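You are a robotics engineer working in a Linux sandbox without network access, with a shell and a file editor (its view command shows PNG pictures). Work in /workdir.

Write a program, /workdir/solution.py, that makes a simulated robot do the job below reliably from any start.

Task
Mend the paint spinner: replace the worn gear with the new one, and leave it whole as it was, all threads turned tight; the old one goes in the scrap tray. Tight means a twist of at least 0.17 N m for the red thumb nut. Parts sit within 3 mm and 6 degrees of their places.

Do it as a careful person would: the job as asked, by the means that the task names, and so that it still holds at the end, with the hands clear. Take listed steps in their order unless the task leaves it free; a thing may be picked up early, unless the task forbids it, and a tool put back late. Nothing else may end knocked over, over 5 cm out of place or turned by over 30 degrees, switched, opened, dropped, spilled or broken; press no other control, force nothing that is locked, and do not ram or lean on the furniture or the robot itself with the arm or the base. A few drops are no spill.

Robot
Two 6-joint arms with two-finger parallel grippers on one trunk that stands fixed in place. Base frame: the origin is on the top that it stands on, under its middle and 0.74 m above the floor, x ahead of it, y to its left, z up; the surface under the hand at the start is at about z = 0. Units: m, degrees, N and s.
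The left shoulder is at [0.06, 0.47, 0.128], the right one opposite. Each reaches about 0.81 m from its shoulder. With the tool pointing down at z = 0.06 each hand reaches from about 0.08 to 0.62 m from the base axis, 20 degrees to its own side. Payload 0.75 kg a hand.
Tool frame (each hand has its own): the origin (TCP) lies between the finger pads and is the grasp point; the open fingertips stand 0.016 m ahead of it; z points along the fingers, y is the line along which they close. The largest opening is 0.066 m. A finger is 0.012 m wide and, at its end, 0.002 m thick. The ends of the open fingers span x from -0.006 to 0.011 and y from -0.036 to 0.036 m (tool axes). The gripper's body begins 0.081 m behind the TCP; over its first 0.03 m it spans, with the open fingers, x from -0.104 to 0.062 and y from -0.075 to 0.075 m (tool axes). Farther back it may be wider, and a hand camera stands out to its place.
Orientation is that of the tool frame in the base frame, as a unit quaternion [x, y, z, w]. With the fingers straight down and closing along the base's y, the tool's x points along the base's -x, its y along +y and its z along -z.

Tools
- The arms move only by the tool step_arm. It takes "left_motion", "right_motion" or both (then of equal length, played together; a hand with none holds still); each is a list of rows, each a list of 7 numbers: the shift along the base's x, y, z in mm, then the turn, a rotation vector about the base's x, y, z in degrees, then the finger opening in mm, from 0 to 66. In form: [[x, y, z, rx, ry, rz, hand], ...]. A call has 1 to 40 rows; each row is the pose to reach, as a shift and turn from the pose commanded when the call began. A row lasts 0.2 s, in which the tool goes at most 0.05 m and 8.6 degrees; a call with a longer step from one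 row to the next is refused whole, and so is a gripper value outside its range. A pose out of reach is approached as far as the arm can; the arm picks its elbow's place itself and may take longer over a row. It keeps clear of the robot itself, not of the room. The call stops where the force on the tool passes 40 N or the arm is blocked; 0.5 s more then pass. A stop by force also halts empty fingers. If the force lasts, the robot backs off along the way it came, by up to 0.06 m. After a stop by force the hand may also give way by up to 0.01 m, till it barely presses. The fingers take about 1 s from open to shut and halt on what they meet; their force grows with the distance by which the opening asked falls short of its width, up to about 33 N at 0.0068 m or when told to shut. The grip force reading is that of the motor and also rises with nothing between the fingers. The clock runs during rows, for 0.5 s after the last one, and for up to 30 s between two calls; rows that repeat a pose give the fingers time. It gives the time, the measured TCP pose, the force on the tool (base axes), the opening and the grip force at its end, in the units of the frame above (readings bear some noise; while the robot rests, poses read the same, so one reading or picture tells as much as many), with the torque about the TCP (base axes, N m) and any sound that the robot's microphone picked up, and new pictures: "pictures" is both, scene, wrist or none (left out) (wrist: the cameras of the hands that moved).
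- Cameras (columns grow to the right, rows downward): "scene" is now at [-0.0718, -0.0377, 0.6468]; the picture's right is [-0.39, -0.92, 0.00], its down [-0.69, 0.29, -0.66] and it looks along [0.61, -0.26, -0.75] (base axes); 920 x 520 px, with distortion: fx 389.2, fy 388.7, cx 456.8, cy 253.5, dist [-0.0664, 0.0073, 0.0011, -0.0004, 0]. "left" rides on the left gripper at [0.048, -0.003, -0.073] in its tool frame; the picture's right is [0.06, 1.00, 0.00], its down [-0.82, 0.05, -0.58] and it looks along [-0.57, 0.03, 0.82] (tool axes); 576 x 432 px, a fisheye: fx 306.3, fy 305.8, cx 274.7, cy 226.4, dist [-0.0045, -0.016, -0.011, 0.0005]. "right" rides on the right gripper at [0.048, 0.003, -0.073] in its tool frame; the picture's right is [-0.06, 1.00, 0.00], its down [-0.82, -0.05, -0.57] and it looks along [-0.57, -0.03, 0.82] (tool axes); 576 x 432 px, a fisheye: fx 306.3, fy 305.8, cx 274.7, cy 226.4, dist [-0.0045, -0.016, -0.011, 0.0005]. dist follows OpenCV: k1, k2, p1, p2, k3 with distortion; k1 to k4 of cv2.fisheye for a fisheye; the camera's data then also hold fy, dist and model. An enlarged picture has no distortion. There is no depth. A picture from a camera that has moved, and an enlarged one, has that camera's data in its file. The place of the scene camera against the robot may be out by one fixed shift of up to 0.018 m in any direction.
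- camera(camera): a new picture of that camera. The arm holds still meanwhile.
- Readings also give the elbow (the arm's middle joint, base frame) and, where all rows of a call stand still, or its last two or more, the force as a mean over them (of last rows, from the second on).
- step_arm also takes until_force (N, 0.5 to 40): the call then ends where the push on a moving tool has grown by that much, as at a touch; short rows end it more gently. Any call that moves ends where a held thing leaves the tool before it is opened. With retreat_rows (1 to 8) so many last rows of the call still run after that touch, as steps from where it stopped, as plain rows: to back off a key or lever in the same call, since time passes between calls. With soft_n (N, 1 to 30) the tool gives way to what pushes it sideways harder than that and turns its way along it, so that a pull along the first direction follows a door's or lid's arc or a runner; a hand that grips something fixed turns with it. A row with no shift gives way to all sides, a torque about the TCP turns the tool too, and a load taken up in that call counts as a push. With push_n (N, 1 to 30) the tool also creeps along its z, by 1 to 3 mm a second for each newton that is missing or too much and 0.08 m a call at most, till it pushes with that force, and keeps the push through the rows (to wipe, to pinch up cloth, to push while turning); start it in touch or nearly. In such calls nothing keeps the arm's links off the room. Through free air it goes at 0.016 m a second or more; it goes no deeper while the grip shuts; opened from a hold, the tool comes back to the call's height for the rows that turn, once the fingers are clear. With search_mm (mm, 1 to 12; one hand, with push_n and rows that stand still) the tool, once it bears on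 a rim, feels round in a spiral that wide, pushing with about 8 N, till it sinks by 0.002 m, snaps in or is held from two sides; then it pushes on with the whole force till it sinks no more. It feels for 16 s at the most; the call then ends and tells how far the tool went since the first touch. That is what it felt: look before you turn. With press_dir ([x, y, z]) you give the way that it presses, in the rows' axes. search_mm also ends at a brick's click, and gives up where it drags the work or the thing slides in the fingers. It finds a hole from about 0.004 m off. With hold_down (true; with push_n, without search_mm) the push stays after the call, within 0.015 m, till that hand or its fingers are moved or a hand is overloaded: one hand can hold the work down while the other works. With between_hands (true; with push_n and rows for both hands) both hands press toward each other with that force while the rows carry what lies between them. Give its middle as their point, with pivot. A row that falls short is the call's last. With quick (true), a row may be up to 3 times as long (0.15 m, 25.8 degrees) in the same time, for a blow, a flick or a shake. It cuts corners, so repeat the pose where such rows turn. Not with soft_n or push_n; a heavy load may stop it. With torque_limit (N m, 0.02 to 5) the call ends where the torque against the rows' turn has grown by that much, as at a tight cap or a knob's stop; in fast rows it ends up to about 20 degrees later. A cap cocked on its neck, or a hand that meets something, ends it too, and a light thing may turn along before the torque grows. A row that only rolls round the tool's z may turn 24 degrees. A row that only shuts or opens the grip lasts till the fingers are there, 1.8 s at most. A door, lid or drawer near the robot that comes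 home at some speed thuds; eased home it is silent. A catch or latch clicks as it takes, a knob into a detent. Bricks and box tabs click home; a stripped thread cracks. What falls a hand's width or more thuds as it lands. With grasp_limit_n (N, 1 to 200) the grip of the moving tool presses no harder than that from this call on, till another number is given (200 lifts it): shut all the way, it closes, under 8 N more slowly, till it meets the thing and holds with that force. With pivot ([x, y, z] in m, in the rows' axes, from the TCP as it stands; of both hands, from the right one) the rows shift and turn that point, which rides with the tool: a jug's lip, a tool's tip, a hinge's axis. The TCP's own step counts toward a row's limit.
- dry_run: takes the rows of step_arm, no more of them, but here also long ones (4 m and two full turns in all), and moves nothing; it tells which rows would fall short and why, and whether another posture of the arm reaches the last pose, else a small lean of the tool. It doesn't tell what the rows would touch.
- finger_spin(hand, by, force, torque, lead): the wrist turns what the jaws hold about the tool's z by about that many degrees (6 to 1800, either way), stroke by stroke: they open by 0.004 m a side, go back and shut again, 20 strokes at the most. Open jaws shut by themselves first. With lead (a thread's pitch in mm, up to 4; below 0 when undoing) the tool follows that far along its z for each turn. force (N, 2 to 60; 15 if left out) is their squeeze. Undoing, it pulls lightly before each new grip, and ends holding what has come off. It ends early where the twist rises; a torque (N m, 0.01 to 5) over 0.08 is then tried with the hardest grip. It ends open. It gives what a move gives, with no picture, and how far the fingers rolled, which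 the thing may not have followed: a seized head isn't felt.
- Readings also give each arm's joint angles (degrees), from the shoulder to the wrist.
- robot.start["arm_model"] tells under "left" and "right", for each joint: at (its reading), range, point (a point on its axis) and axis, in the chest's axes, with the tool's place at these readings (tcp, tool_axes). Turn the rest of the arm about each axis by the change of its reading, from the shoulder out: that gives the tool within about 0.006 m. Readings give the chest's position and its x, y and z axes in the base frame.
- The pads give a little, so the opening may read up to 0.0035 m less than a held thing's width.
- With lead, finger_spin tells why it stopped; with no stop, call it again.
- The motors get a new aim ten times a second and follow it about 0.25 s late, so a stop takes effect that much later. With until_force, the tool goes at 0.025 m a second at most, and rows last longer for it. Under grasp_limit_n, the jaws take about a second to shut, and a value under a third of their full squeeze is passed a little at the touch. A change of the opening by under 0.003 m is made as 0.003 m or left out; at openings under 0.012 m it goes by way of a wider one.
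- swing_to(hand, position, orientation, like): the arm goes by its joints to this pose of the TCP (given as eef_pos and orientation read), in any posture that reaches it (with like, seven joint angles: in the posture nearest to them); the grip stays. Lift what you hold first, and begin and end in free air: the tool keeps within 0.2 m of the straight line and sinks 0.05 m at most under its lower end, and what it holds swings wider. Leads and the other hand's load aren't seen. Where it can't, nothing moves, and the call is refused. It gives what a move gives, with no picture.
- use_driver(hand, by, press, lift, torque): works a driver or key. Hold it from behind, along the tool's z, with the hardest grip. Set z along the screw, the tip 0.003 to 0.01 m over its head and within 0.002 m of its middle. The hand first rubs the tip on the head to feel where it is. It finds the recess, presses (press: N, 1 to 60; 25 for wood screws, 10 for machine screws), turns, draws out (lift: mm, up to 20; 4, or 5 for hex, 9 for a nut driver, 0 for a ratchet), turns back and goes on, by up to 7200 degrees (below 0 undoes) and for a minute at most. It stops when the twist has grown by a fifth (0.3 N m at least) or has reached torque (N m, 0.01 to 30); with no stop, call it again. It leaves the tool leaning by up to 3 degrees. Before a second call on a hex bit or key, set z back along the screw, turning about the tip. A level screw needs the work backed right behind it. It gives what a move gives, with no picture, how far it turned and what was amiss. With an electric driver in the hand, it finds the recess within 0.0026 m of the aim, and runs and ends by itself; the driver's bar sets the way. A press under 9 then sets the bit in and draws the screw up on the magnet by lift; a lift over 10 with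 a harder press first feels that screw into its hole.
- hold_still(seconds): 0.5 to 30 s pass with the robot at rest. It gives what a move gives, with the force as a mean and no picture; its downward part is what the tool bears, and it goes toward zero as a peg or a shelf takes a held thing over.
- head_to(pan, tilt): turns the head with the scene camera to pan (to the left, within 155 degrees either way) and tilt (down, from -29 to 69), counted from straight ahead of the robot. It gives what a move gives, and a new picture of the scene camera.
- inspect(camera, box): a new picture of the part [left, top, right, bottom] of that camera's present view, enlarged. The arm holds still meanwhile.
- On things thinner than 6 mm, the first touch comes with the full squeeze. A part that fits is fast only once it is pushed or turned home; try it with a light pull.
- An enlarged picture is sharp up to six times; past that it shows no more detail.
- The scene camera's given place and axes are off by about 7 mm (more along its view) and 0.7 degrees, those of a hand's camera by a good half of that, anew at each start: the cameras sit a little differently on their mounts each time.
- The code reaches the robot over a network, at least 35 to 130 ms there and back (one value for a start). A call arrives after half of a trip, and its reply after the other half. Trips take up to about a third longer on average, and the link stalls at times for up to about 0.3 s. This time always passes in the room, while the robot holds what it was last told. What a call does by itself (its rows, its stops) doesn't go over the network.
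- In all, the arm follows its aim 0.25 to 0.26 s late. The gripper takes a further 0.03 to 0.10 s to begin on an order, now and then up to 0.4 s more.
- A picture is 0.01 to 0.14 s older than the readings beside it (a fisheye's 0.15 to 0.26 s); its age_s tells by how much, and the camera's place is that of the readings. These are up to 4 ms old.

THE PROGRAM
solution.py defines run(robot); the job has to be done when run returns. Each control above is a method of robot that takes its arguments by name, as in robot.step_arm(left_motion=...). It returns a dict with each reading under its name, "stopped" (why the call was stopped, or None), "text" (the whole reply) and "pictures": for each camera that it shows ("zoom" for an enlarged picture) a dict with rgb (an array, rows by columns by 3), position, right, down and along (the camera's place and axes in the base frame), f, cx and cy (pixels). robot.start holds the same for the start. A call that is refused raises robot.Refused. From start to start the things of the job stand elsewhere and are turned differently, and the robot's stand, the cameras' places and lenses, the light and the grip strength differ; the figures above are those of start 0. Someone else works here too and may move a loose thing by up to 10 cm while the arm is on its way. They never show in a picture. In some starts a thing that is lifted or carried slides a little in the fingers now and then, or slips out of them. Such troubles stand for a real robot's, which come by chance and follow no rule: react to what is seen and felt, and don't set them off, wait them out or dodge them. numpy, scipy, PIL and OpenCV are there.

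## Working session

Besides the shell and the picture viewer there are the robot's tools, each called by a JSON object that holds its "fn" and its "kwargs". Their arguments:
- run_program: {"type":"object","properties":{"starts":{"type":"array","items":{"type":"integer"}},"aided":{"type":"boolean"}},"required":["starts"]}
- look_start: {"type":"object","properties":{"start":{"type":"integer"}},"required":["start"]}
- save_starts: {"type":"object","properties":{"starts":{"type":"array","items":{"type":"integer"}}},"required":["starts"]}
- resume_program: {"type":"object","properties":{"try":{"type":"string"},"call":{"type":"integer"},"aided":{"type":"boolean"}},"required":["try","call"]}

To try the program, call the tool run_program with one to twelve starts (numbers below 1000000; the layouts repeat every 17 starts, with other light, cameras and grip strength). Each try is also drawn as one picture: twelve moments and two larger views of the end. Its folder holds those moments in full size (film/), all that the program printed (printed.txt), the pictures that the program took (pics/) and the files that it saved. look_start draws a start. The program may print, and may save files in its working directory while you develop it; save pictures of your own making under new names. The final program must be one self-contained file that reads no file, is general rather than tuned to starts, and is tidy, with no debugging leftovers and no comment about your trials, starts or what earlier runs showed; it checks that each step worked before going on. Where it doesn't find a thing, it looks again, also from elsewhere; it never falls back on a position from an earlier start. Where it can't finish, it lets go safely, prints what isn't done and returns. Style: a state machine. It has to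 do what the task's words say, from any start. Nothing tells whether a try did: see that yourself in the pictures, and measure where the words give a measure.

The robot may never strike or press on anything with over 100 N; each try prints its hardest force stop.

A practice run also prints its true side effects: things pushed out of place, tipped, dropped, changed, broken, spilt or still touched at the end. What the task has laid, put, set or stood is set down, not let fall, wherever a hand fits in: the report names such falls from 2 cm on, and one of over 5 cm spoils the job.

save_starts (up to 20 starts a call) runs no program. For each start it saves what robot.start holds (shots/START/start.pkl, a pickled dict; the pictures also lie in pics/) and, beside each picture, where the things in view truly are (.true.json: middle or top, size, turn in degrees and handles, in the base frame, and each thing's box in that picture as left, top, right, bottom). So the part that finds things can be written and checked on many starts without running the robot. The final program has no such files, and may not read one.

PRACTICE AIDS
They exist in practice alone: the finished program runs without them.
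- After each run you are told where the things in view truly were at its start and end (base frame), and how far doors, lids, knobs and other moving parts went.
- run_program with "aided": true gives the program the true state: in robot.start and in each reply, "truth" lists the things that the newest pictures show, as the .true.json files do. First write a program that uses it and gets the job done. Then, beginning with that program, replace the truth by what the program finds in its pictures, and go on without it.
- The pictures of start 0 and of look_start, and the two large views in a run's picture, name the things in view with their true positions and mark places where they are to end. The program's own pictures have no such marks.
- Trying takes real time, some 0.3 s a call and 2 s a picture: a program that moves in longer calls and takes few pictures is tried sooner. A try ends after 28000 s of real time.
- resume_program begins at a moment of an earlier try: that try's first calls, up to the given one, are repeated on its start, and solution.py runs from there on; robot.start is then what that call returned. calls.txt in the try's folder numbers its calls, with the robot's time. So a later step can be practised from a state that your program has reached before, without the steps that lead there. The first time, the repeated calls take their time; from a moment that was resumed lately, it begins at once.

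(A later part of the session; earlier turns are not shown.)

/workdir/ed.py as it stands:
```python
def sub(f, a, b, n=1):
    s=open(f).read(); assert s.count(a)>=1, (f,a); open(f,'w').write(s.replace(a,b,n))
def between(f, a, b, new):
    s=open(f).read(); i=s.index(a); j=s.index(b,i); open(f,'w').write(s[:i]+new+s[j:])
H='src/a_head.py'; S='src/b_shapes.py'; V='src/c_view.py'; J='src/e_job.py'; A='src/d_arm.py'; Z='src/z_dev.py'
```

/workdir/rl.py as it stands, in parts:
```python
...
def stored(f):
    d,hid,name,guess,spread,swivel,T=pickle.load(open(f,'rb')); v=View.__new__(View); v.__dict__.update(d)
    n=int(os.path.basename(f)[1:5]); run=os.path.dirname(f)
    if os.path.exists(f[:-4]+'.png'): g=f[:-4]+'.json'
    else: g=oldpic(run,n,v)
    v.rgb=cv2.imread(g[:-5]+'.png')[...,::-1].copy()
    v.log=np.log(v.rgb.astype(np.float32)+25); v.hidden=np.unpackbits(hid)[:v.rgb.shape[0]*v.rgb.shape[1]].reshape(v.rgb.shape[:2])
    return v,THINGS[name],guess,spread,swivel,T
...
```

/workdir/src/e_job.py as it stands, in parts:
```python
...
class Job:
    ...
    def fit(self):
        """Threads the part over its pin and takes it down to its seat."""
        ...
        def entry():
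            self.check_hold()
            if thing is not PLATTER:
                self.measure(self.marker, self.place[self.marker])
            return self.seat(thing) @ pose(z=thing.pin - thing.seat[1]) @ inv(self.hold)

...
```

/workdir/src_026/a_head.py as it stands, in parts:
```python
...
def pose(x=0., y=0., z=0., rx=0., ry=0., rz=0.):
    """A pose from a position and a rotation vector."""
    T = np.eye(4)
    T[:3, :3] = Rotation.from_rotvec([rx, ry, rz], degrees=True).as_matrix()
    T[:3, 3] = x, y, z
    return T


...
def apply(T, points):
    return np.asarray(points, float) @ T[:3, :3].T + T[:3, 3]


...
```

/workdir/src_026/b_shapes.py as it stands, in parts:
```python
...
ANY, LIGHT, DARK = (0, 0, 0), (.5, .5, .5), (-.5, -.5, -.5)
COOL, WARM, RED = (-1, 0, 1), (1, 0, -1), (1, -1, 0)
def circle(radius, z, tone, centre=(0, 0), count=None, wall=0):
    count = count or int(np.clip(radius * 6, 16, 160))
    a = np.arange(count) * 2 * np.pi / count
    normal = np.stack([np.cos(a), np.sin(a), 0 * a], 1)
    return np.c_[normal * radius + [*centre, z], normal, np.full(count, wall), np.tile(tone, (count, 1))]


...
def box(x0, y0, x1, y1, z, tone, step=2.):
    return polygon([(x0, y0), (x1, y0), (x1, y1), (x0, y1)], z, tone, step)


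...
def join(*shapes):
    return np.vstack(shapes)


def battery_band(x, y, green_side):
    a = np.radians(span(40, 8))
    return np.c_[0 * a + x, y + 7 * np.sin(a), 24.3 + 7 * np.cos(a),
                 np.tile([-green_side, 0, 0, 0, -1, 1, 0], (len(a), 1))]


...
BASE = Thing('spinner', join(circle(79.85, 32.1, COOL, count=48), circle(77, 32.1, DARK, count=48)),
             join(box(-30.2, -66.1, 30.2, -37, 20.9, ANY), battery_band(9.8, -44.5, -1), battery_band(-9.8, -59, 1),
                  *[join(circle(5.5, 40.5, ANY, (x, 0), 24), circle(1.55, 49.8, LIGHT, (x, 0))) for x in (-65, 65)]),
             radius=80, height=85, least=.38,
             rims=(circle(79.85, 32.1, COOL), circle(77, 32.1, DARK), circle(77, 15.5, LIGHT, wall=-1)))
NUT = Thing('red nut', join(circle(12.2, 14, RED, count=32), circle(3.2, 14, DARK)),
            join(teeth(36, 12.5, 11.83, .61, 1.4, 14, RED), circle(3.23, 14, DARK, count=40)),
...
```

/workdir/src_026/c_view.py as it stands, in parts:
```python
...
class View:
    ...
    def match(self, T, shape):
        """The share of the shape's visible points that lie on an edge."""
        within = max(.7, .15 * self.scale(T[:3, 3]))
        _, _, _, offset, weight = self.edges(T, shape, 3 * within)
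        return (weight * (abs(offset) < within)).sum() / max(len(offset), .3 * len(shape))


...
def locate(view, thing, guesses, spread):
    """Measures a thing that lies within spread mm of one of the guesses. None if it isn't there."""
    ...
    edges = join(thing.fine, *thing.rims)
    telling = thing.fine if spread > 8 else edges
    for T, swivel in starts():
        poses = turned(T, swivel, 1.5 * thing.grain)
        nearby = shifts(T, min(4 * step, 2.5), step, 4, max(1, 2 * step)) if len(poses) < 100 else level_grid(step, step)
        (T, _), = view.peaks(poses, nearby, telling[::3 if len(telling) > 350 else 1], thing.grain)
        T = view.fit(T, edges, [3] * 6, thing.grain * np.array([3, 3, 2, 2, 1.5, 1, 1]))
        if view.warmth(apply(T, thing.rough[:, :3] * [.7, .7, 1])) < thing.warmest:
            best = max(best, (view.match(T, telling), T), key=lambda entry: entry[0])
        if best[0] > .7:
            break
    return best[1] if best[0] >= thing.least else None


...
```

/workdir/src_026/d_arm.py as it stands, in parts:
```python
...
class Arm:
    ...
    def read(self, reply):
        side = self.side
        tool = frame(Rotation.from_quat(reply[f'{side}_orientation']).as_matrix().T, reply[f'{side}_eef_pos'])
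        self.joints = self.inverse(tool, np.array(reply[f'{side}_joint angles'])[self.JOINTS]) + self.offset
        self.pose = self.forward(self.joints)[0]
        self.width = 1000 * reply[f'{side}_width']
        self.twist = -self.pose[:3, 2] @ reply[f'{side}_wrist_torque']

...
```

```bash
cd /workdir; python3 - <<'E'
import glob,re,numpy as np
for f in sorted(glob.glob('runs/024*/printed.txt')):
    E=[];first=None
    for l in open(f):
        m=re.search(r'settle \[(.*?)\] e \[(.*?)\]',l)
        if m: e=np.array(m[2].split(),float); E.append(np.linalg.norm(e[:3]))
    M=[np.linalg.norm(np.array(m[1].split(),float)[:3]) for m in re.finditer(r'move \[.*?\] e \[(.*?)\]',open(f).read())]
    print(f,len(E),np.round(E[:3],1),np.percentile(E,[50,90,100]).round(1),'move',np.percentile(M,[50,90,100]).round(1))
E
for d in 021_start19 021_start23 021_start25 021_start26 021_start29 024_start41 024_start48; do echo $d; grep ' see ' runs/$d/printed.txt | awk '{ if (p>0 && $0 !~ /m 0\.[012]/) {print; p=0}; if ($0 ~ /m 0\.[012]/) {if(!p) print; p=1} }' | cut -c1-120 | head -4; done
```

```text
runs/024_start13/printed.txt 26 [2.3 1.5 2.2] [1.6 2.5 4.3] move [1.8 3.2 5.9]
runs/024_start32/printed.txt 62 [3.5 0.9 1.3] [1.9 3.4 5.9] move [2.2 3.8 4.8]
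runs/024_start4/printed.txt 60 [2.2 1.8 0.8] [1.9 3.2 4.5] move [2.  4.  5.9]
runs/024_start41/printed.txt 64 [4.5 2.6 1.2] [2.1 3.3 5.1] move [2.4 4.4 9.9]
runs/024_start43/printed.txt 44 [1.6 3.3 1.7] [1.5 3.2 3.7] move [2.4 4.4 5.5]
runs/024_start48/printed.txt 48 [1.8 4.1 1.8] [1.5 2.9 4.1] move [1.9 3.2 5.5]
runs/024_start51/printed.txt 42 [1.3 1.4 1.9] [1.4 2.1 2.8] move [1.9 3.4 4.5]
runs/024_start58/printed.txt 55 [3.2 3.4 2.4] [2.  3.5 6.1] move [2.4 4.1 6.4]
runs/024_start63/printed.txt 63 [3.3 4.1 0.6] [2.3 3.5 6.3] move [2.3 3.6 4.9]
runs/024_start65/printed.txt 168 [1.2 1.9 1.1] [19.1 35.1 50.2] move [ 2.4 32.4 58.7]
runs/024_start67/printed.txt 55 [1.5 1.4 2.3] [1.4 2.5 3.9] move [2.  3.6 5.7]
runs/024_start69/printed.txt 47 [2.  4.6 2. ] [2.  3.7 5.2] move [2.2 4.  5.7]
021_start19
[333 500s]   see platter m 0.11 [  81.9 -231.8    4.7] tilt [2.8 1.5] yaw -81.1 d [2.8 7.9 3.9] 0.9s
[339 509s]   see spinner m 0.57 [306.4 -48.2   8.9] tilt [-0.2 -0.3] yaw -75.8 d [ 0.8  1.2 -0.1] 2.7s
[341 514s]   see platter m 0.10 [  73.2 -233.1    3.8] tilt [-1.5  2. ] yaw -91.5 d [-5.9  6.6  3. ] 1.9s
[345 526s]   see platter m 1.00 [  86.5 -184.5    1.2] tilt [-0.  -0.2] yaw -90.5 d [9.9 7.8 0.4] 0.4s
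021_start23
[305 456s]   see bridge m 0.16 [ 281.7 -158.5    6.7] tilt [0.8 0.8] yaw -178.9 d [ 3.4  0.1 -2.5] 0.8s
[311 466s]   see spinner m 0.78 [278.2 -10.1   7.5] tilt [-0.1 -0.2] yaw -56.4 d [ 0.2  0.8 -0.1] 0.2s
[313 472s]   see bridge m 0.19 [ 275.9 -159.    14.9] tilt [-1.6  0.5] yaw -178.5 d [-2.5 -0.4  5.6] 4.0s
[317 485s]   see bridge m 0.94 [ 301.4 -214.     9.3] tilt [0.4 0.1] yaw 179.6 d [3.  0.6 0. ] 0.2s
021_start25
[225 366s]   see new gear m 0.16 [442.2 -13.8  14. ] tilt [0.3 0. ] yaw 0.3 d [3.2 5.8 3.6] 0.9s
[231 375s]   see spinner m 0.70 [310.7 -47.9   8.3] tilt [-0.1 -0.1] yaw -90.9 d [-0.4 -0.6 -0.4] 2.4s
[233 379s]   see new gear m 0.15 [427.9 -40.2  19.3] tilt [ 0.  -0.9] yaw 0.1 d [-11.  -20.7   8.9] 1.5s
[237 391s]   see new gear m 0.92 [422.  -84.   10.4] tilt [-0.1  0. ] yaw 4.1 d [ 0.6  0.6 -0. ] 0.2s
021_start26
[254 383s]   see new gear m 0.17 [ 364.4 -125.4   10.1] tilt [2.7 0.6] yaw -1.6 d [7.9 8.7 0.3] 1.0s
[260 392s]   see spinner m 0.75 [269.4 -14.    8.9] tilt [-0.  -0.1] yaw -79.6 d [-0.2 -0.6 -0. ] 0.2s
[262 395s]   see new gear m 0.14 [ 383.5 -109.5   17. ] tilt [-1.3  1.1] yaw 3.4 d [27.  24.6  7.1] 1.8s
[266 405s]   see new gear m 1.00 [ 374.3 -201.5    9.8] tilt [0.1 0. ] yaw 4.8 d [-4.7  2.6 -0. ] 0.5s
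021_start29
[221 339s]   see new gear m 0.23 [ 332.9 -261.8    9.3] tilt [-0.9 -0.7] yaw -0.1 d [-0.9 -4.1  0.1] 0.9s
[227 348s]   see spinner m 0.81 [301.1 -35.2   7.6] tilt [-0.1 -0.4] yaw -61.5 d [0.8 1.5 0. ] 0.2s
[229 352s]   see new gear m 0.19 [ 338.6 -288.3   26.8] tilt [0.2 1.2] yaw -0.3 d [  4.8 -30.6  17.6] 1.5s
[233 362s]   see new gear m 1.00 [ 279.9 -187.2    9.1] tilt [0.1 0.1] yaw 5.0 d [ 1.1  0.5 -0.1] 0.2s
024_start41
[246 388s]   see new gear m 0.22 [390.6 -95.7  10.4] tilt [-1.8  0.9] yaw -0.0 d [-7.1  2.8  2.3] 1.3s
[252 397s]   see spinner m 0.68 [258.7  -5.2   4.8] tilt [-0.  -0.4] yaw -103.9 d [ 0.1 -0.3  0.1] 3.4s
[254 402s]   see new gear m 0.18 [367.7 -86.2  18.9] tilt [-1.9  1.2] yaw -1.8 d [-30.   12.2  10.8] 2.2s
[258 414s]   see new gear m 0.93 [346.5 -89.7   7.7] tilt [0.2 0.1] yaw -3.0 d [ 3.8  1.2 -0.4] 0.6s
024_start48
[252 369s]   see black gear m 0.14 [ 432.5 -244.9   19.6] tilt [-1.1  1.4] yaw -87.6 d [-0.3 -5.3 11.5] 1.3s
[258 379s]   see spinner m 0.75 [303.8 -49.5   7.3] tilt [-0.  -0.1] yaw -70.0 d [-0.   0.1 -0. ] 0.2s
[260 383s]   see black gear m 0.13 [ 457.  -267.     4.7] tilt [-0.7  0.1] yaw -90.4 d [ 24.2 -27.5  -3.4] 2.5s
[264 394s]   see black gear m 0.87 [ 425.3 -166.9    7.9] tilt [0.1 0.1] yaw -90.3 d [ 2.5  0.1 -0.2] 0.7s
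```

```bash
cd /workdir; python3 - <<'E'
import glob,re,numpy as np
for f in sorted(glob.glob('runs/024*/printed.txt')):
    st=None;P=[];out=[]
    for l in open(f):
        m=re.search(r'STATE (\w+) (.*) real',l)
        if m: st=m[1]; nm=m[2]; P=[]
        m=re.search(r'press \[(.*?)\] e \[(.*?)\]',l)
        if m: P.append((np.array(m[1].split(),float)[2],np.array(m[2].split(),float)[2]))
        if ' grip ' in l and st=='FIT': out.append('%s %s'%(nm[:5],' '.join('%.1f/%.1f'%p for p in P[-2:])))
    print(f[5:17],' | '.join(out))
E
sed -n '/STATE FIT platter/,/STATE PICK red/p' runs/024_start32/printed.txt | cut -c1-150 | head -90
```

```text
024_start13/ new g 50.3/5.9 50.3/5.9 | black 64.7/0.6 56.0/1.3 | bridg 67.1/1.5 66.6/5.5 | platt 84.3/-0.7 81.7/5.1 | red n 104.0/1.9 103.8/5.5
024_start32/ new g 51.4/-0.6 50.1/5.7 | black 55.4/-2.3 50.7/5.2 | bridg 70.5/0.1 63.3/2.8 | platt 82.1/-1.1 79.5/4.6 | red n 100.0/2.1 99.8/5.4
024_start4/p new g 49.5/1.1 49.3/5.6 | black 56.9/-0.3 53.5/5.3 | bridg 67.7/-0.3 66.7/5.4 | platt 90.4/0.2 82.1/1.8 | red n 104.9/1.7
024_start41/ new g 48.2/-0.4 47.1/5.9 | black 51.0/5.2 51.0/5.6 | bridg 62.7/4.9 62.7/5.7 | platt 84.3/-0.7 79.4/5.1 | red n 100.1/1.5
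024_start43/ new g 51.6/-0.2 51.1/5.7 | black 54.2/3.0 54.2/5.7 | bridg 75.1/0.9 67.6/2.5 | platt 85.4/-0.1 84.3/5.1 | red n 109.0/5.9 104.2/5.1
024_start48/ new g 48.0/-0.2 47.3/5.5 | black 55.1/0.7 52.7/5.0 | bridg 69.7/0.8 64.2/4.5 | platt 93.9/-1.1 82.5/-1.4 | red n 105.4/1.7
024_start51/ new g 48.3/5.7 48.3/5.7 | black 61.8/-1.3 54.1/2.3 | bridg 68.1/-0.6 64.8/5.0 | platt 84.9/-0.2 81.3/4.7 | red n 101.0/1.9
024_start58/ new g 47.0/-0.2 46.7/5.4 | black 58.7/-1.6 51.9/3.2 | bridg 64.6/1.3 62.6/5.5 | platt 90.4/-1.4 79.4/-1.0 | red n 102.3/1.4
024_start63/ new g 49.9/0.2 49.8/5.4 | black 58.8/-1.4 53.1/4.3 | bridg 68.2/-0.1 65.3/5.4 | platt 81.2/0.2 80.7/5.2 | red n 104.5/1.6
024_start65/ new g 47.2/5.8 47.2/5.8 | black 58.4/-0.2 55.1/5.0 | bridg 71.0/1.1 64.3/3.3 | platt 84.3/-1.9 82.6/5.4
024_start67/ new g 46.6/-0.2 46.1/5.5 | black 55.3/-0.0 52.6/5.5 | bridg 65.1/-0.8 64.2/5.2 | platt 82.2/0.6 80.0/5.1 | red n 103.6/1.9 103.4/5.4
024_start69/ new g 49.2/-0.9 47.9/5.3 | black 54.4/-2.5 52.7/5.2 | bridg 74.4/1.0 65.3/0.9 | platt 87.4/0.4 81.9/4.4 | red n 105.1/3.5 103.2/5.7
[337 539s] STATE FIT platter real 1657
[338 542s]     move [288.  -31.5 131.2] e [ 0.74 -2.76 -0.44 -0.39  0.19 -0.2 ] w 31.6 F [-2.5, -6.6, -4.6]
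[339 542s]   see platter m 0.89 [285.8 -33.6 105.9] tilt [ 0.7 -1. ] yaw -124.0 d [-0.  0. -0.] 0.2s
[339 542s]   hold [ 2.9  0.  25.3] tilt [-0.3 -0.3] yaw -0.2
[340 546s]     settle [287.1 -28.4 117.3] e [ 0.23 -0.25 -1.86 -0.16 -0.05  0.2 ] w 31.6 F [1.3, 2.6, -1.1]
[341 546s]   see platter m 0.92 [285.2 -30.   91.9] tilt [ 0.1 -2.1] yaw -123.6 d [ 0. -0.  0.] 0.2s
[341 546s]   hold [ 2.9 -0.  25.3] tilt [-0.3 -0.3] yaw -0.2
[342 548s]     press [286.6 -28.4 111.6] e [-0.05  0.19  7.51  0.8  -0.49 -0.22] w 31.6 F [-4.1, -9.1, 5.7]
[343 548s]     press [286.6 -28.4 111.6] e [ 0.05  0.37 11.51  1.21 -0.7  -0.22] w 31.6 F [-4.7, -7.6, 9.8]
[344 548s]   see platter m 0.90 [284.6 -30.2  86.4] tilt [ 0.5 -1.5] yaw -124.0 d [-0.   0.   0.1] 0.2s
[344 548s]   hold [ 2.9  0.  25.2] tilt [-0.3 -0.2] yaw -0.2
FIT: the platter missed its pin
[344 548s] STATE RECOVER platter real 1686
[345 551s]     move [285.4 -29.8 131.2] e [-1.18 -0.96 -0.46 -0.28  0.24 -0.37] w 31.6 F [-0.6, -2.4, -2.9]
[346 552s] STATE FIT platter real 1696
[347 554s]     move [286.5 -28.5 131.1] e [-0.76  0.26 -0.59  0.03 -0.1  -0.05] w 31.6 F [2.4, 6.1, -0.1]
[348 554s]   see platter m 0.90 [284.5 -30.4 105.9] tilt [ 0.5 -1.4] yaw -123.9 d [ 0. -0.  0.] 0.2s
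[348 554s]   hold [ 2.9  0.  25.2] tilt [-0.3 -0.2] yaw -0.2
[349 557s]     settle [284.9 -27.8 116.2] e [-1.94  0.37 -2.84 -0.19  0.13 -0.12] w 31.6 F [4.6, 10.8, -0.2]
[350 557s]   see platter m 0.90 [283.  -29.4  90.9] tilt [ 0.2 -2. ] yaw -123.9 d [-0.  0. -0.] 0.2s
[350 557s]   hold [ 2.9  0.  25.2] tilt [-0.3 -0.2] yaw -0.2
[351 561s]     settle [285.7 -27.5 121.2] e [-1.15  0.69  2.23  0.18 -0.07 -0.09] w 31.6 F [2.7, 6.1, 0.7]
[352 564s]     settle [286.5 -28.8 118.3] e [-0.35 -0.68 -0.74 -0.17  0.13 -0.1 ] w 31.6 F [1.2, 3.6, -1.6]
[353 564s]   see platter m 0.89 [284.6 -30.4  93. ] tilt [ 0.2 -2. ] yaw -123.9 d [-0.  0. -0.] 0.2s
[353 564s]   hold [ 2.9  0.  25.2] tilt [-0.3 -0.2] yaw -0.2
[354 566s]     press [286.8 -28.7 111.4] e [ 0.18 -0.13  7.41  0.65 -0.26 -0.1 ] w 31.6 F [-3.1, -7.1, 6.1]
[355 567s]     press [286.9 -28.6 111.3] e [ 0.37  0.16 11.32  0.9  -0.42 -0.1 ] w 31.6 F [-5.4, -9.7, 11.1]
[356 567s]   see platter m 0.88 [284.7 -30.6  86.2] tilt [ 0.7 -1.2] yaw -123.9 d [-0.   0.   0.1] 0.2s
[356 567s]   hold [ 2.9  0.  25.1] tilt [-0.3 -0.2] yaw -0.2
FIT: the platter missed its pin
[356 567s] STATE RECOVER platter real 1740
[357 570s]     move [286.6 -29.  133.3] e [ 0.16 -0.2   1.57 -0.01 -0.1  -0.11] w 31.6 F [0.6, 0.8, -0.9]
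[358 571s] STATE PARK platter real 1749
[359 574s]     move [  61.4 -168.2  131.8] e [ 0.95 -1.73  0.11 -0.22  0.05 -0.11] w 31.6 F [-0.3, -1.3, -2.9]
[360 574s]   see platter m 0.91 [  61.2 -171.3  106.7] tilt [0.1 0.2] yaw -90.1 d [ 0. -0. -0.] 0.1s
[360 574s]   hold [ 3.   0.  25.1] tilt [-0.2 -0.1] yaw -0.2
[361 576s]     move [  60.4 -166.5   34. ] e [ 0.34  0.4   3.15  0.08  0.07 -0.15] w 31.6 F [0.7, -2.5, 0.1]
[362 577s]     press [  60.9 -167.3   28.5] e [ 0.77 -0.4   1.65  0.08  0.04 -0.03] w 31.6 F [-0.2, 1.8, 2.3]
[363 577s]     press [  61.  -167.5   24.9] e [ 0.96 -0.6   1.05  0.08  0.01 -0.22] w 31.6 F [1.7, 0.9, 2.5]
[364 578s]     press [  60.9 -167.1   23. ] e [ 0.82 -0.12  2.23  0.16 -0.09 -0.24] w 31.6 F [0.2, 0.9, 8.0]
[365 579s]     press [  61.2 -166.3   22.5] e [ 1.07  0.68  4.71  0.48 -0.1  -0.25] w 31.6 F [1.9, -2.4, 17.1]
[367 581s]     grip [  61.2 -165.8   22.6] e [-0.    0.42  0.1   0.09  0.08  0.  ] w 53.6 F [-0.5, 3.4, -2.5] q7 0.1 tw -0.03
[368 584s]     move [  60.7 -167.2  132.3] e [-0.41 -0.97  0.62  0.23 -0.01  0.03] w 53.6 F [-0.8, -3.9, -2.9]
[369 584s]   see platter m 0.96 [  60.4 -168.6   -2.1] tilt [-0.1  0.1] yaw -90.2 d [-0.7  0.6  0.4] 0.1s
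[369 584s] STATE PICK platter real 1778
[370 587s]     move [287.9 -30.1 133.1] e [ 1.38 -0.83  1.39  0.2  -0.   -0.14] w 53.6 F [4.3, 8.0, 1.6]
[371 587s]   see spinner m 0.47 [282.9 -28.    5.1] tilt [-0.  -0.1] yaw -123.9 d [-1.   0.3  1.4] 3.1s
[372 593s]     move [  62.3 -164.   133.5] e [ 2.    1.76  1.82  0.06 -0.13  0.02] w 53.6 F [0.9, 1.5, 0.0]
[373 593s]   see platter m 0.82 [  60.5 -168.8   -2.4] tilt [-0.2  0.4] yaw -90.2 d [ 0.  -0.2 -0.2] 0.1s
[374 595s]     move [  60.3 -164.5  133.2] e [ 0.27  0.81  1.46  0.14  0.14 -0.14] w 53.6 F [-0.2, 3.4, 0.0]
[375 599s]     settle [  60.9 -158.1   43.2] e [ 0.49  2.45  3.41  0.58  0.08 -0.19] w 53.6 F [-0.4, -1.5, 1.7]
[376 599s]   see platter m 0.86 [  61.  -169.4   -2.3] tilt [-0.1  0.3] yaw -90.2 d [ 0.5 -0.6  0.1] 0.1s
[377 602s]     settle [  60.  -160.8   38.8] e [-0.98  0.4  -1.07  0.11  0.14  0.14] w 53.6 F [-1.7, 2.0, -0.8]
[378 602s]   see platter m 0.89 [  60.8 -169.3   -2.2] tilt [-0.   0.2] yaw -90.2 d [-0.2  0.1  0. ] 0.1s
[379 604s]     press [  60.7 -166.5   22.3] e [-0.19 -0.13 -1.07 -0.05 -0.03  0.24] w 53.6 F [0.2, -2.6, 1.9]
[381 606s]     grip [  61.  -166.6   22.2] e [ 0.3  -0.11 -0.1  -0.08 -0.08  0.  ] w 31.6 F [-1.7, 0.4, -0.8] q7 -0.0 tw -0.12
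[382 610s]     move [  60.3 -169.3  131.4] e [-0.42 -2.78 -0.35 -0.49 -0.07  0.28] w 31.6 F [-0.4, -1.7, -2.6]
[383 610s]   see platter m 0.91 [  60.3 -172.3  107.1] tilt [-0.1  0.4] yaw -90.0 d [ 0.2 -0.2  0.2] 0.1s
[383 610s]   hold [ 2.8  0.1 24.3] tilt [-0.2  0.1] yaw 0.4
[383 610s] STATE FIT platter real 1838
[384 613s]     move [284.8 -29.8 130.5] e [ 0.42 -4.09 -1.17 -0.71  0.15 -0.28] w 31.6 F [-4.1, -9.6, -4.5]
[385 613s]   see platter m 0.90 [283.2 -32.4 106.2] tilt [0.2 0.6] yaw -124.2 d [ 0. -0. -0.] 0.2s
[385 613s]   hold [ 2.8  0.1 24.3] tilt [-0.2  0.1] yaw 0.4
[386 616s]     settle [284.6 -25.4 117.8] e [ 0.08  0.18 -1.68 -0.21 -0.04 -0.17] w 31.6 F [4.5, 10.5, 0.2]
[387 616s]   see platter m 0.91 [283.2 -27.5  93.5] tilt [-0.5 -0.7] yaw -124.1 d [ 0. -0.  0.] 0.2s
[387 616s]   hold [ 2.8  0.1 24.3] tilt [-0.2  0.2] yaw 0.4
[388 618s]     press [283.9 -26.5 105.2] e [-0.4  -0.4   0.71  0.09 -0.18 -0.11] w 31.6 F [1.4, 1.7, 1.9]
[389 618s]   see platter m 0.90 [282.2 -29.   81. ] tilt [0.2 0.5] yaw -124.0 d [-0.  0. -0.] 0.1s
[389 618s]   hold [ 2.8  0.1 24.3] tilt [-0.1  0.1] yaw 0.4
[390 620s]     press [284.2 -26.4  93.3] e [-0.24 -0.63 -1.99 -0.09 -0.18 -0.08] w 31.6 F [6.6, 11.3, -0.4]
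[391 621s]     press [284.3 -26.4  82.1] e [-0.19 -0.67 -1.15 -0.1   0.05 -0.16] w 31.6 F [1.0, 1.8, 2.8]
[392 622s]     press [284.3 -26.8  79.5] e [-0.16 -1.11  4.59 -0.05 -0.05 -0.19] w 31.6 F [3.0, 3.7, 12.5]
[394 624s]     grip [284.5 -27.4  79.7] e [ 0.2  -0.51  0.17 -0.05 -0.16  0.15] w 53.6 F [3.2, 5.2, -0.9] q7 6.8 tw 0.01
[395 626s]     move [283.1 -29.1 133.2] e [-1.14 -2.24  1.49 -0.17 -0.03  0.17] w 53.6 F [0.9, 0.5, 0.0]
[396 626s]   see platter m 0.82 [282.5 -28.6  55.3] tilt [0.1 0.2] yaw -124.0 d [-0.3 -0.6 -0.3] 0.1s
[396 626s] STATE PICK red nut real 1918
```

```bash
cd /workdir; cat > sc.py <<'E'
import glob,re,numpy as np
for f in sorted(glob.glob('runs/024*/printed.txt')):
    R=[]
    for l in open(f):
        m=re.search(r'\[(\d+) .*see spinner m (\S+) \[(.*?)\] tilt \[(.*?)\]',l)
        if m:
            p=np.array(m[3].split(),float); t=np.array(m[4].split(),float); R.append([int(m[1]),float(m[2]),*(p[:2]+t/57.3*82),*t])
    R=np.array(R); d=R[:,2:4]-np.median(R[:,2:4],0); 
    print(f[5:17],' '.join('%d:%.2f:%.1f(%.1f)'%(r[0],r[1],np.hypot(*e),np.hypot(*r[4:6])) for r,e in zip(R,d) if np.hypot(*e)>.7 or r[1]<.55), 'n',len(R))
E
python3 sc.py
```

```text
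024_start13/ 142:0.51:0.5(0.3) 250:0.64:1.0(0.6) 318:0.44:0.0(0.3) n 18
024_start32/ 142:0.46:0.8(0.5) 323:0.49:2.6(1.5) 371:0.47:0.1(0.1) n 19
024_start4/p 321:0.77:0.7(0.8) 347:0.49:0.5(0.3) n 21
024_start41/ 145:0.47:0.1(0.6) 275:0.70:0.7(0.2) 351:0.79:1.0(1.3) 354:0.77:0.8(1.0) 360:0.76:1.2(1.1) 363:0.78:0.8(1.0) 366:0.75:1.2(1.3) n 22
024_start43/  n 20
024_start48/ 314:0.82:0.7(0.8) n 19
024_start51/ 132:0.54:0.3(0.3) 317:0.77:0.9(0.7) 335:0.47:0.1(0.1) n 23
024_start58/ 267:0.78:1.2(0.1) 321:0.78:1.0(0.9) 324:0.76:1.4(1.0) 328:0.76:0.9(0.9) n 18
024_start63/ 143:0.69:0.7(0.6) 317:0.81:0.7(0.5) 334:0.52:0.5(0.2) n 20
024_start65/ 243:0.64:0.8(0.3) 318:0.79:0.8(0.7) n 21
024_start67/ 234:0.56:1.1(0.5) 268:0.59:0.8(0.2) n 31
024_start69/ 315:0.77:1.0(0.7) 335:0.50:0.1(0.0) n 19
```

```bash
cd /workdir; python3 rl.py runs/024_start13/v0318_spinner.pkl runs/024_start32/v0142_spinner.pkl runs/024_start32/v0323_spinner.pkl runs/024_start41/v0145_spinner.pkl runs/024_start41/v0360_spinner.pkl runs/024_start51/v0335_spinner.pkl -d; python3 -c "
import cv2; im=cv2.imread('view/s.png'); print(im.shape)"
```

```text
024_start13/v0318_spinner.pkl old 0.44 new 0.44 [361.5  -73.51   7.44] tilt [-0.26  0.09] yaw -105.8 [-0.14 -0.28 -0.23] moved 0.0 2.3s
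024_start32/v0142_spinner.pkl old 0.46 new 0.46 [282.91 -28.1    4.56] tilt [0.45 0.07] yaw -123.9 [-0.33  0.68 -0.45] moved 0.0 2.3s
024_start32/v0323_spinner.pkl old 0.49 new 0.49 [283.91 -28.22   3.72] tilt [ 0.55 -1.39] yaw -123.8 [ 0.8  -0.14 -1.14] moved 0.0 2.3s
024_start41/v0145_spinner.pkl old 0.47 new 0.47 [257.93  -5.27   4.95] tilt [ 0.48 -0.28] yaw -104.0 [-0.95  0.26 -0.07] moved 0.0 2.3s
024_start41/v0360_spinner.pkl old 0.69 new 0.76 [258.75  -5.27   5.01] tilt [-0.16 -1.12] yaw -104.4 [-0.2  -0.13  0.36] moved 0.0 0.2s
024_start51/v0335_spinner.pkl old 0.47 new 0.47 [299.77 -76.7    6.62] tilt [-0.12 -0.1 ] yaw -96.7 [-0.29  0.31 -0.03] moved 0.0 2.3s
spinner 6 [0.44 0.45 0.47 0.76] t [2.28 2.34]
(806, 1613, 3)
```

View /workdir/view/s.png

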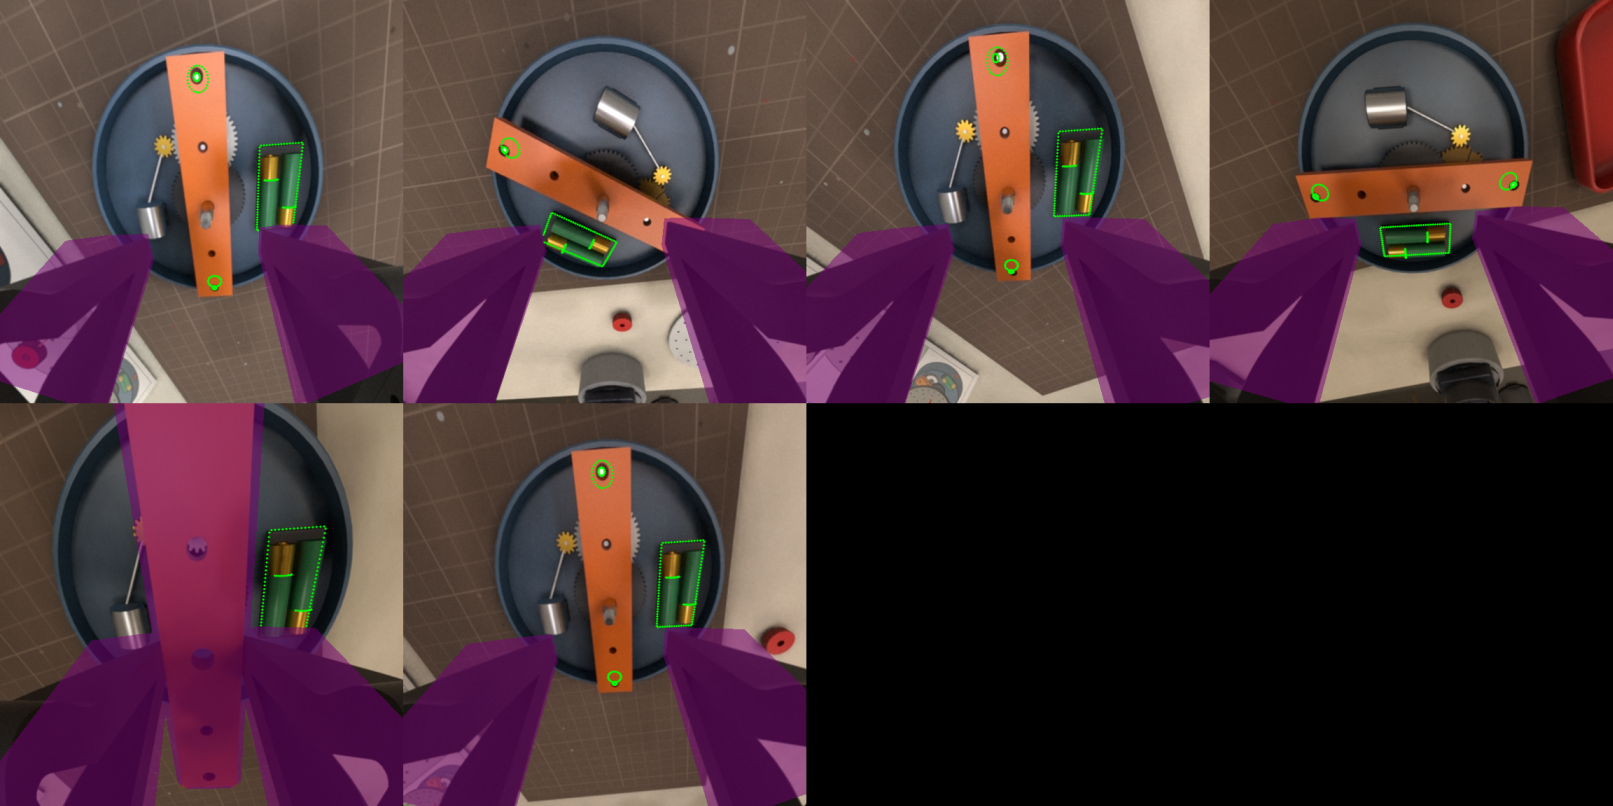

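```bash
cd /workdir; nproc; cat > bt.py <<'E'
from rl import *
from multiprocessing import Pool
import re
def one(f):
    v,th,g,sp,sw,T=stored(f); t0=time.time(); U=locate(v,th,sw if isinstance(sw,(list,tuple)) else [g],sp)
    m=v.match(U,th.fine if sp>8 else join(th.fine,*th.rims))
    flip=max(v.match(v.fit(U@pose(rz=a),join(th.fine,*th.rims),[3]*6,th.grain*np.array([3,3,2,2,1.5,1,1])),th.fine) for a in (180,90,-90,20,-20)) if sp>8 else 0
    return f,sp,m,flip,apply(U,(0,0,82)),apply(U,(34,0,45)),time.time()-t0
if __name__=='__main__':
    cv2.setNumThreads(1)
    fs=sorted(glob.glob('runs/024*/v*spinner.pkl'))
    R=Pool(4).map(one,fs)
    runs={}
    for r in R: runs.setdefault(r[0].split('/')[1],[]).append(r)
    D=[];G=[]
    for k,rs in runs.items():
        mid=np.median([r[4] for r in rs],0); gm=np.median([r[5] for r in rs],0)
        for r in rs: D.append((r[1],r[2],r[3],norm((r[4]-mid)[:2]),norm((r[5]-gm)[:2]),r[6],r[0]))
    for sp in 8,30:
        A=np.array([d[:6] for d in D if d[0]==sp]); print(sp,len(A),'m',np.percentile(A[:,1],[0,5,50]),'wrong',np.percentile(A[:,2],[50,100]),'tip',np.percentile(A[:,3],[50,90,100]),'pin',np.percentile(A[:,4],[50,90,100]),'t',A[:,5].mean())
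    for d in sorted(D,key=lambda d:-d[3])[:6]: print(d[6],np.round(d[:5],2))
E
OMP_NUM_THREADS=1 python3 bt.py
cat > e1.py <<'E'
from ed import *
sub(S,"""             join(box(-30.2, -66.1, 30.2, -37, 20.9, ANY), battery_band(9.8, -44.5, -1), battery_band(-9.8, -59, 1),
                  *[join(circle(5.5, 40.5, ANY, (x, 0), 24), circle(1.55, 49.8, LIGHT, (x, 0))) for x in (-65, 65)]),
             radius=80, height=85, least=.38,
             rims=(circle(79.85, 32.1, COOL), circle(77, 32.1, DARK), circle(77, 15.5, LIGHT, wall=-1)))
""","""             join(box(-30.2, -66.1, 30.2, -37, 20.9, ANY), battery_band(9.8, -44.5, -1), battery_band(-9.8, -59, 1)),
             radius=80, height=85, least=.38,
             rims=(circle(79.85, 32.1, COOL), circle(77, 32.1, DARK), circle(77, 15.5, LIGHT, wall=-1),
                   *[join(circle(5.5, 40.5, ANY, (x, 0), 24), circle(1.55, 49.8, LIGHT, (x, 0))) for x in (-65, 65)]))
""")
E
PYTHONPATH=. python3 e1.py; OMP_NUM_THREADS=1 python3 bt.py
```

```text
2
8 161 m [0.55 0.58 0.73] wrong [0. 0.] tip [0.25 0.72 1.4 ] pin [0.24 0.56 1.49] t 1.744845335527977
30 90 m [0.44 0.48 0.66] wrong [0.34 0.45] tip [0.27 0.52 2.67] pin [0.22 0.44 1.91] t 3.486773713429769
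runs/024_start32/v0323_spinner.pkl [30.    0.49  0.22  2.67  1.91]
runs/024_start58/v0324_spinner.pkl [8.   0.76 0.   1.4  0.97]
runs/024_start41/v0360_spinner.pkl [8.   0.76 0.   1.21 0.7 ]
runs/024_start41/v0366_spinner.pkl [8.   0.75 0.   1.12 0.52]
runs/024_start58/v0267_spinner.pkl [8.   0.78 0.   1.1  1.22]
runs/024_start67/v0234_spinner.pkl [8.   0.56 0.   1.09 1.49]
8 161 m [0.55 0.58 0.73] wrong [0. 0.] tip [0.25 0.67 1.4 ] pin [0.23 0.48 1.7 ] t 1.8683116406387423
30 90 m [0.48 0.58 0.69] wrong [0.23 0.32] tip [0.4  2.46 8.83] pin [0.33 1.75 5.88] t 3.136389062139723
runs/024_start4/v0230_spinner.pkl [30.    0.59  0.24  8.83  5.88]
runs/024_start63/v0167_spinner.pkl [30.    0.74  0.21  5.97  3.43]
runs/024_start32/v0257_spinner.pkl [30.    0.58  0.24  5.96  3.63]
runs/024_start13/v0189_spinner.pkl [30.    0.57  0.17  5.05  2.84]
runs/024_start32/v0294_spinner.pkl [30.    0.74  0.21  4.9   2.92]
runs/024_start69/v0335_spinner.pkl [30.    0.65  0.23  4.43  3.28]
```

```bash
cd /workdir; cat > e1.py <<'E'
from ed import *
sub(V,"best = max(best, (view.match(T, telling), T), key=lambda entry: entry[0])","best = max(best, (np.sqrt(view.match(T, telling) * view.match(T, edges)), T), key=lambda entry: entry[0])")
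sub('bt.py',"m=v.match(U,th.fine if sp>8 else join(th.fine,*th.rims))","E=join(th.fine,*th.rims); sc=lambda U: np.sqrt(v.match(U,th.fine if sp>8 else E)*v.match(U,E)); m=sc(U)")
sub('bt.py',"flip=max(v.match(v.fit(U@pose(rz=a),join(th.fine,*th.rims),[3]*6,th.grain*np.array([3,3,2,2,1.5,1,1])),th.fine)","flip=max(sc(v.fit(U@pose(rz=a),join(th.fine,*th.rims),[3]*6,th.grain*np.array([3,3,2,2,1.5,1,1])))")
sub('bt.py',"Pool(4)","Pool(2)")
E
PYTHONPATH=. python3 e1.py; OMP_NUM_THREADS=1 python3 bt.py
```

```text
8 161 m [0.55 0.58 0.73] wrong [0. 0.] tip [0.24 0.72 1.4 ] pin [0.23 0.48 1.69] t 0.929464049961256
30 90 m [0.56 0.61 0.7 ] wrong [0.37 0.46] tip [0.25 0.49 0.91] pin [0.22 0.41 1.16] t 1.272715597682529
runs/024_start58/v0324_spinner.pkl [8.   0.76 0.   1.4  0.97]
runs/024_start41/v0360_spinner.pkl [8.   0.76 0.   1.2  0.7 ]
runs/024_start67/v0234_spinner.pkl [8.   0.58 0.   1.19 1.69]
runs/024_start58/v0267_spinner.pkl [8.   0.78 0.   1.1  1.22]
runs/024_start41/v0366_spinner.pkl [8.   0.76 0.   1.1  0.51]
runs/024_start51/v0317_spinner.pkl [8.   0.77 0.   0.97 0.48]
```

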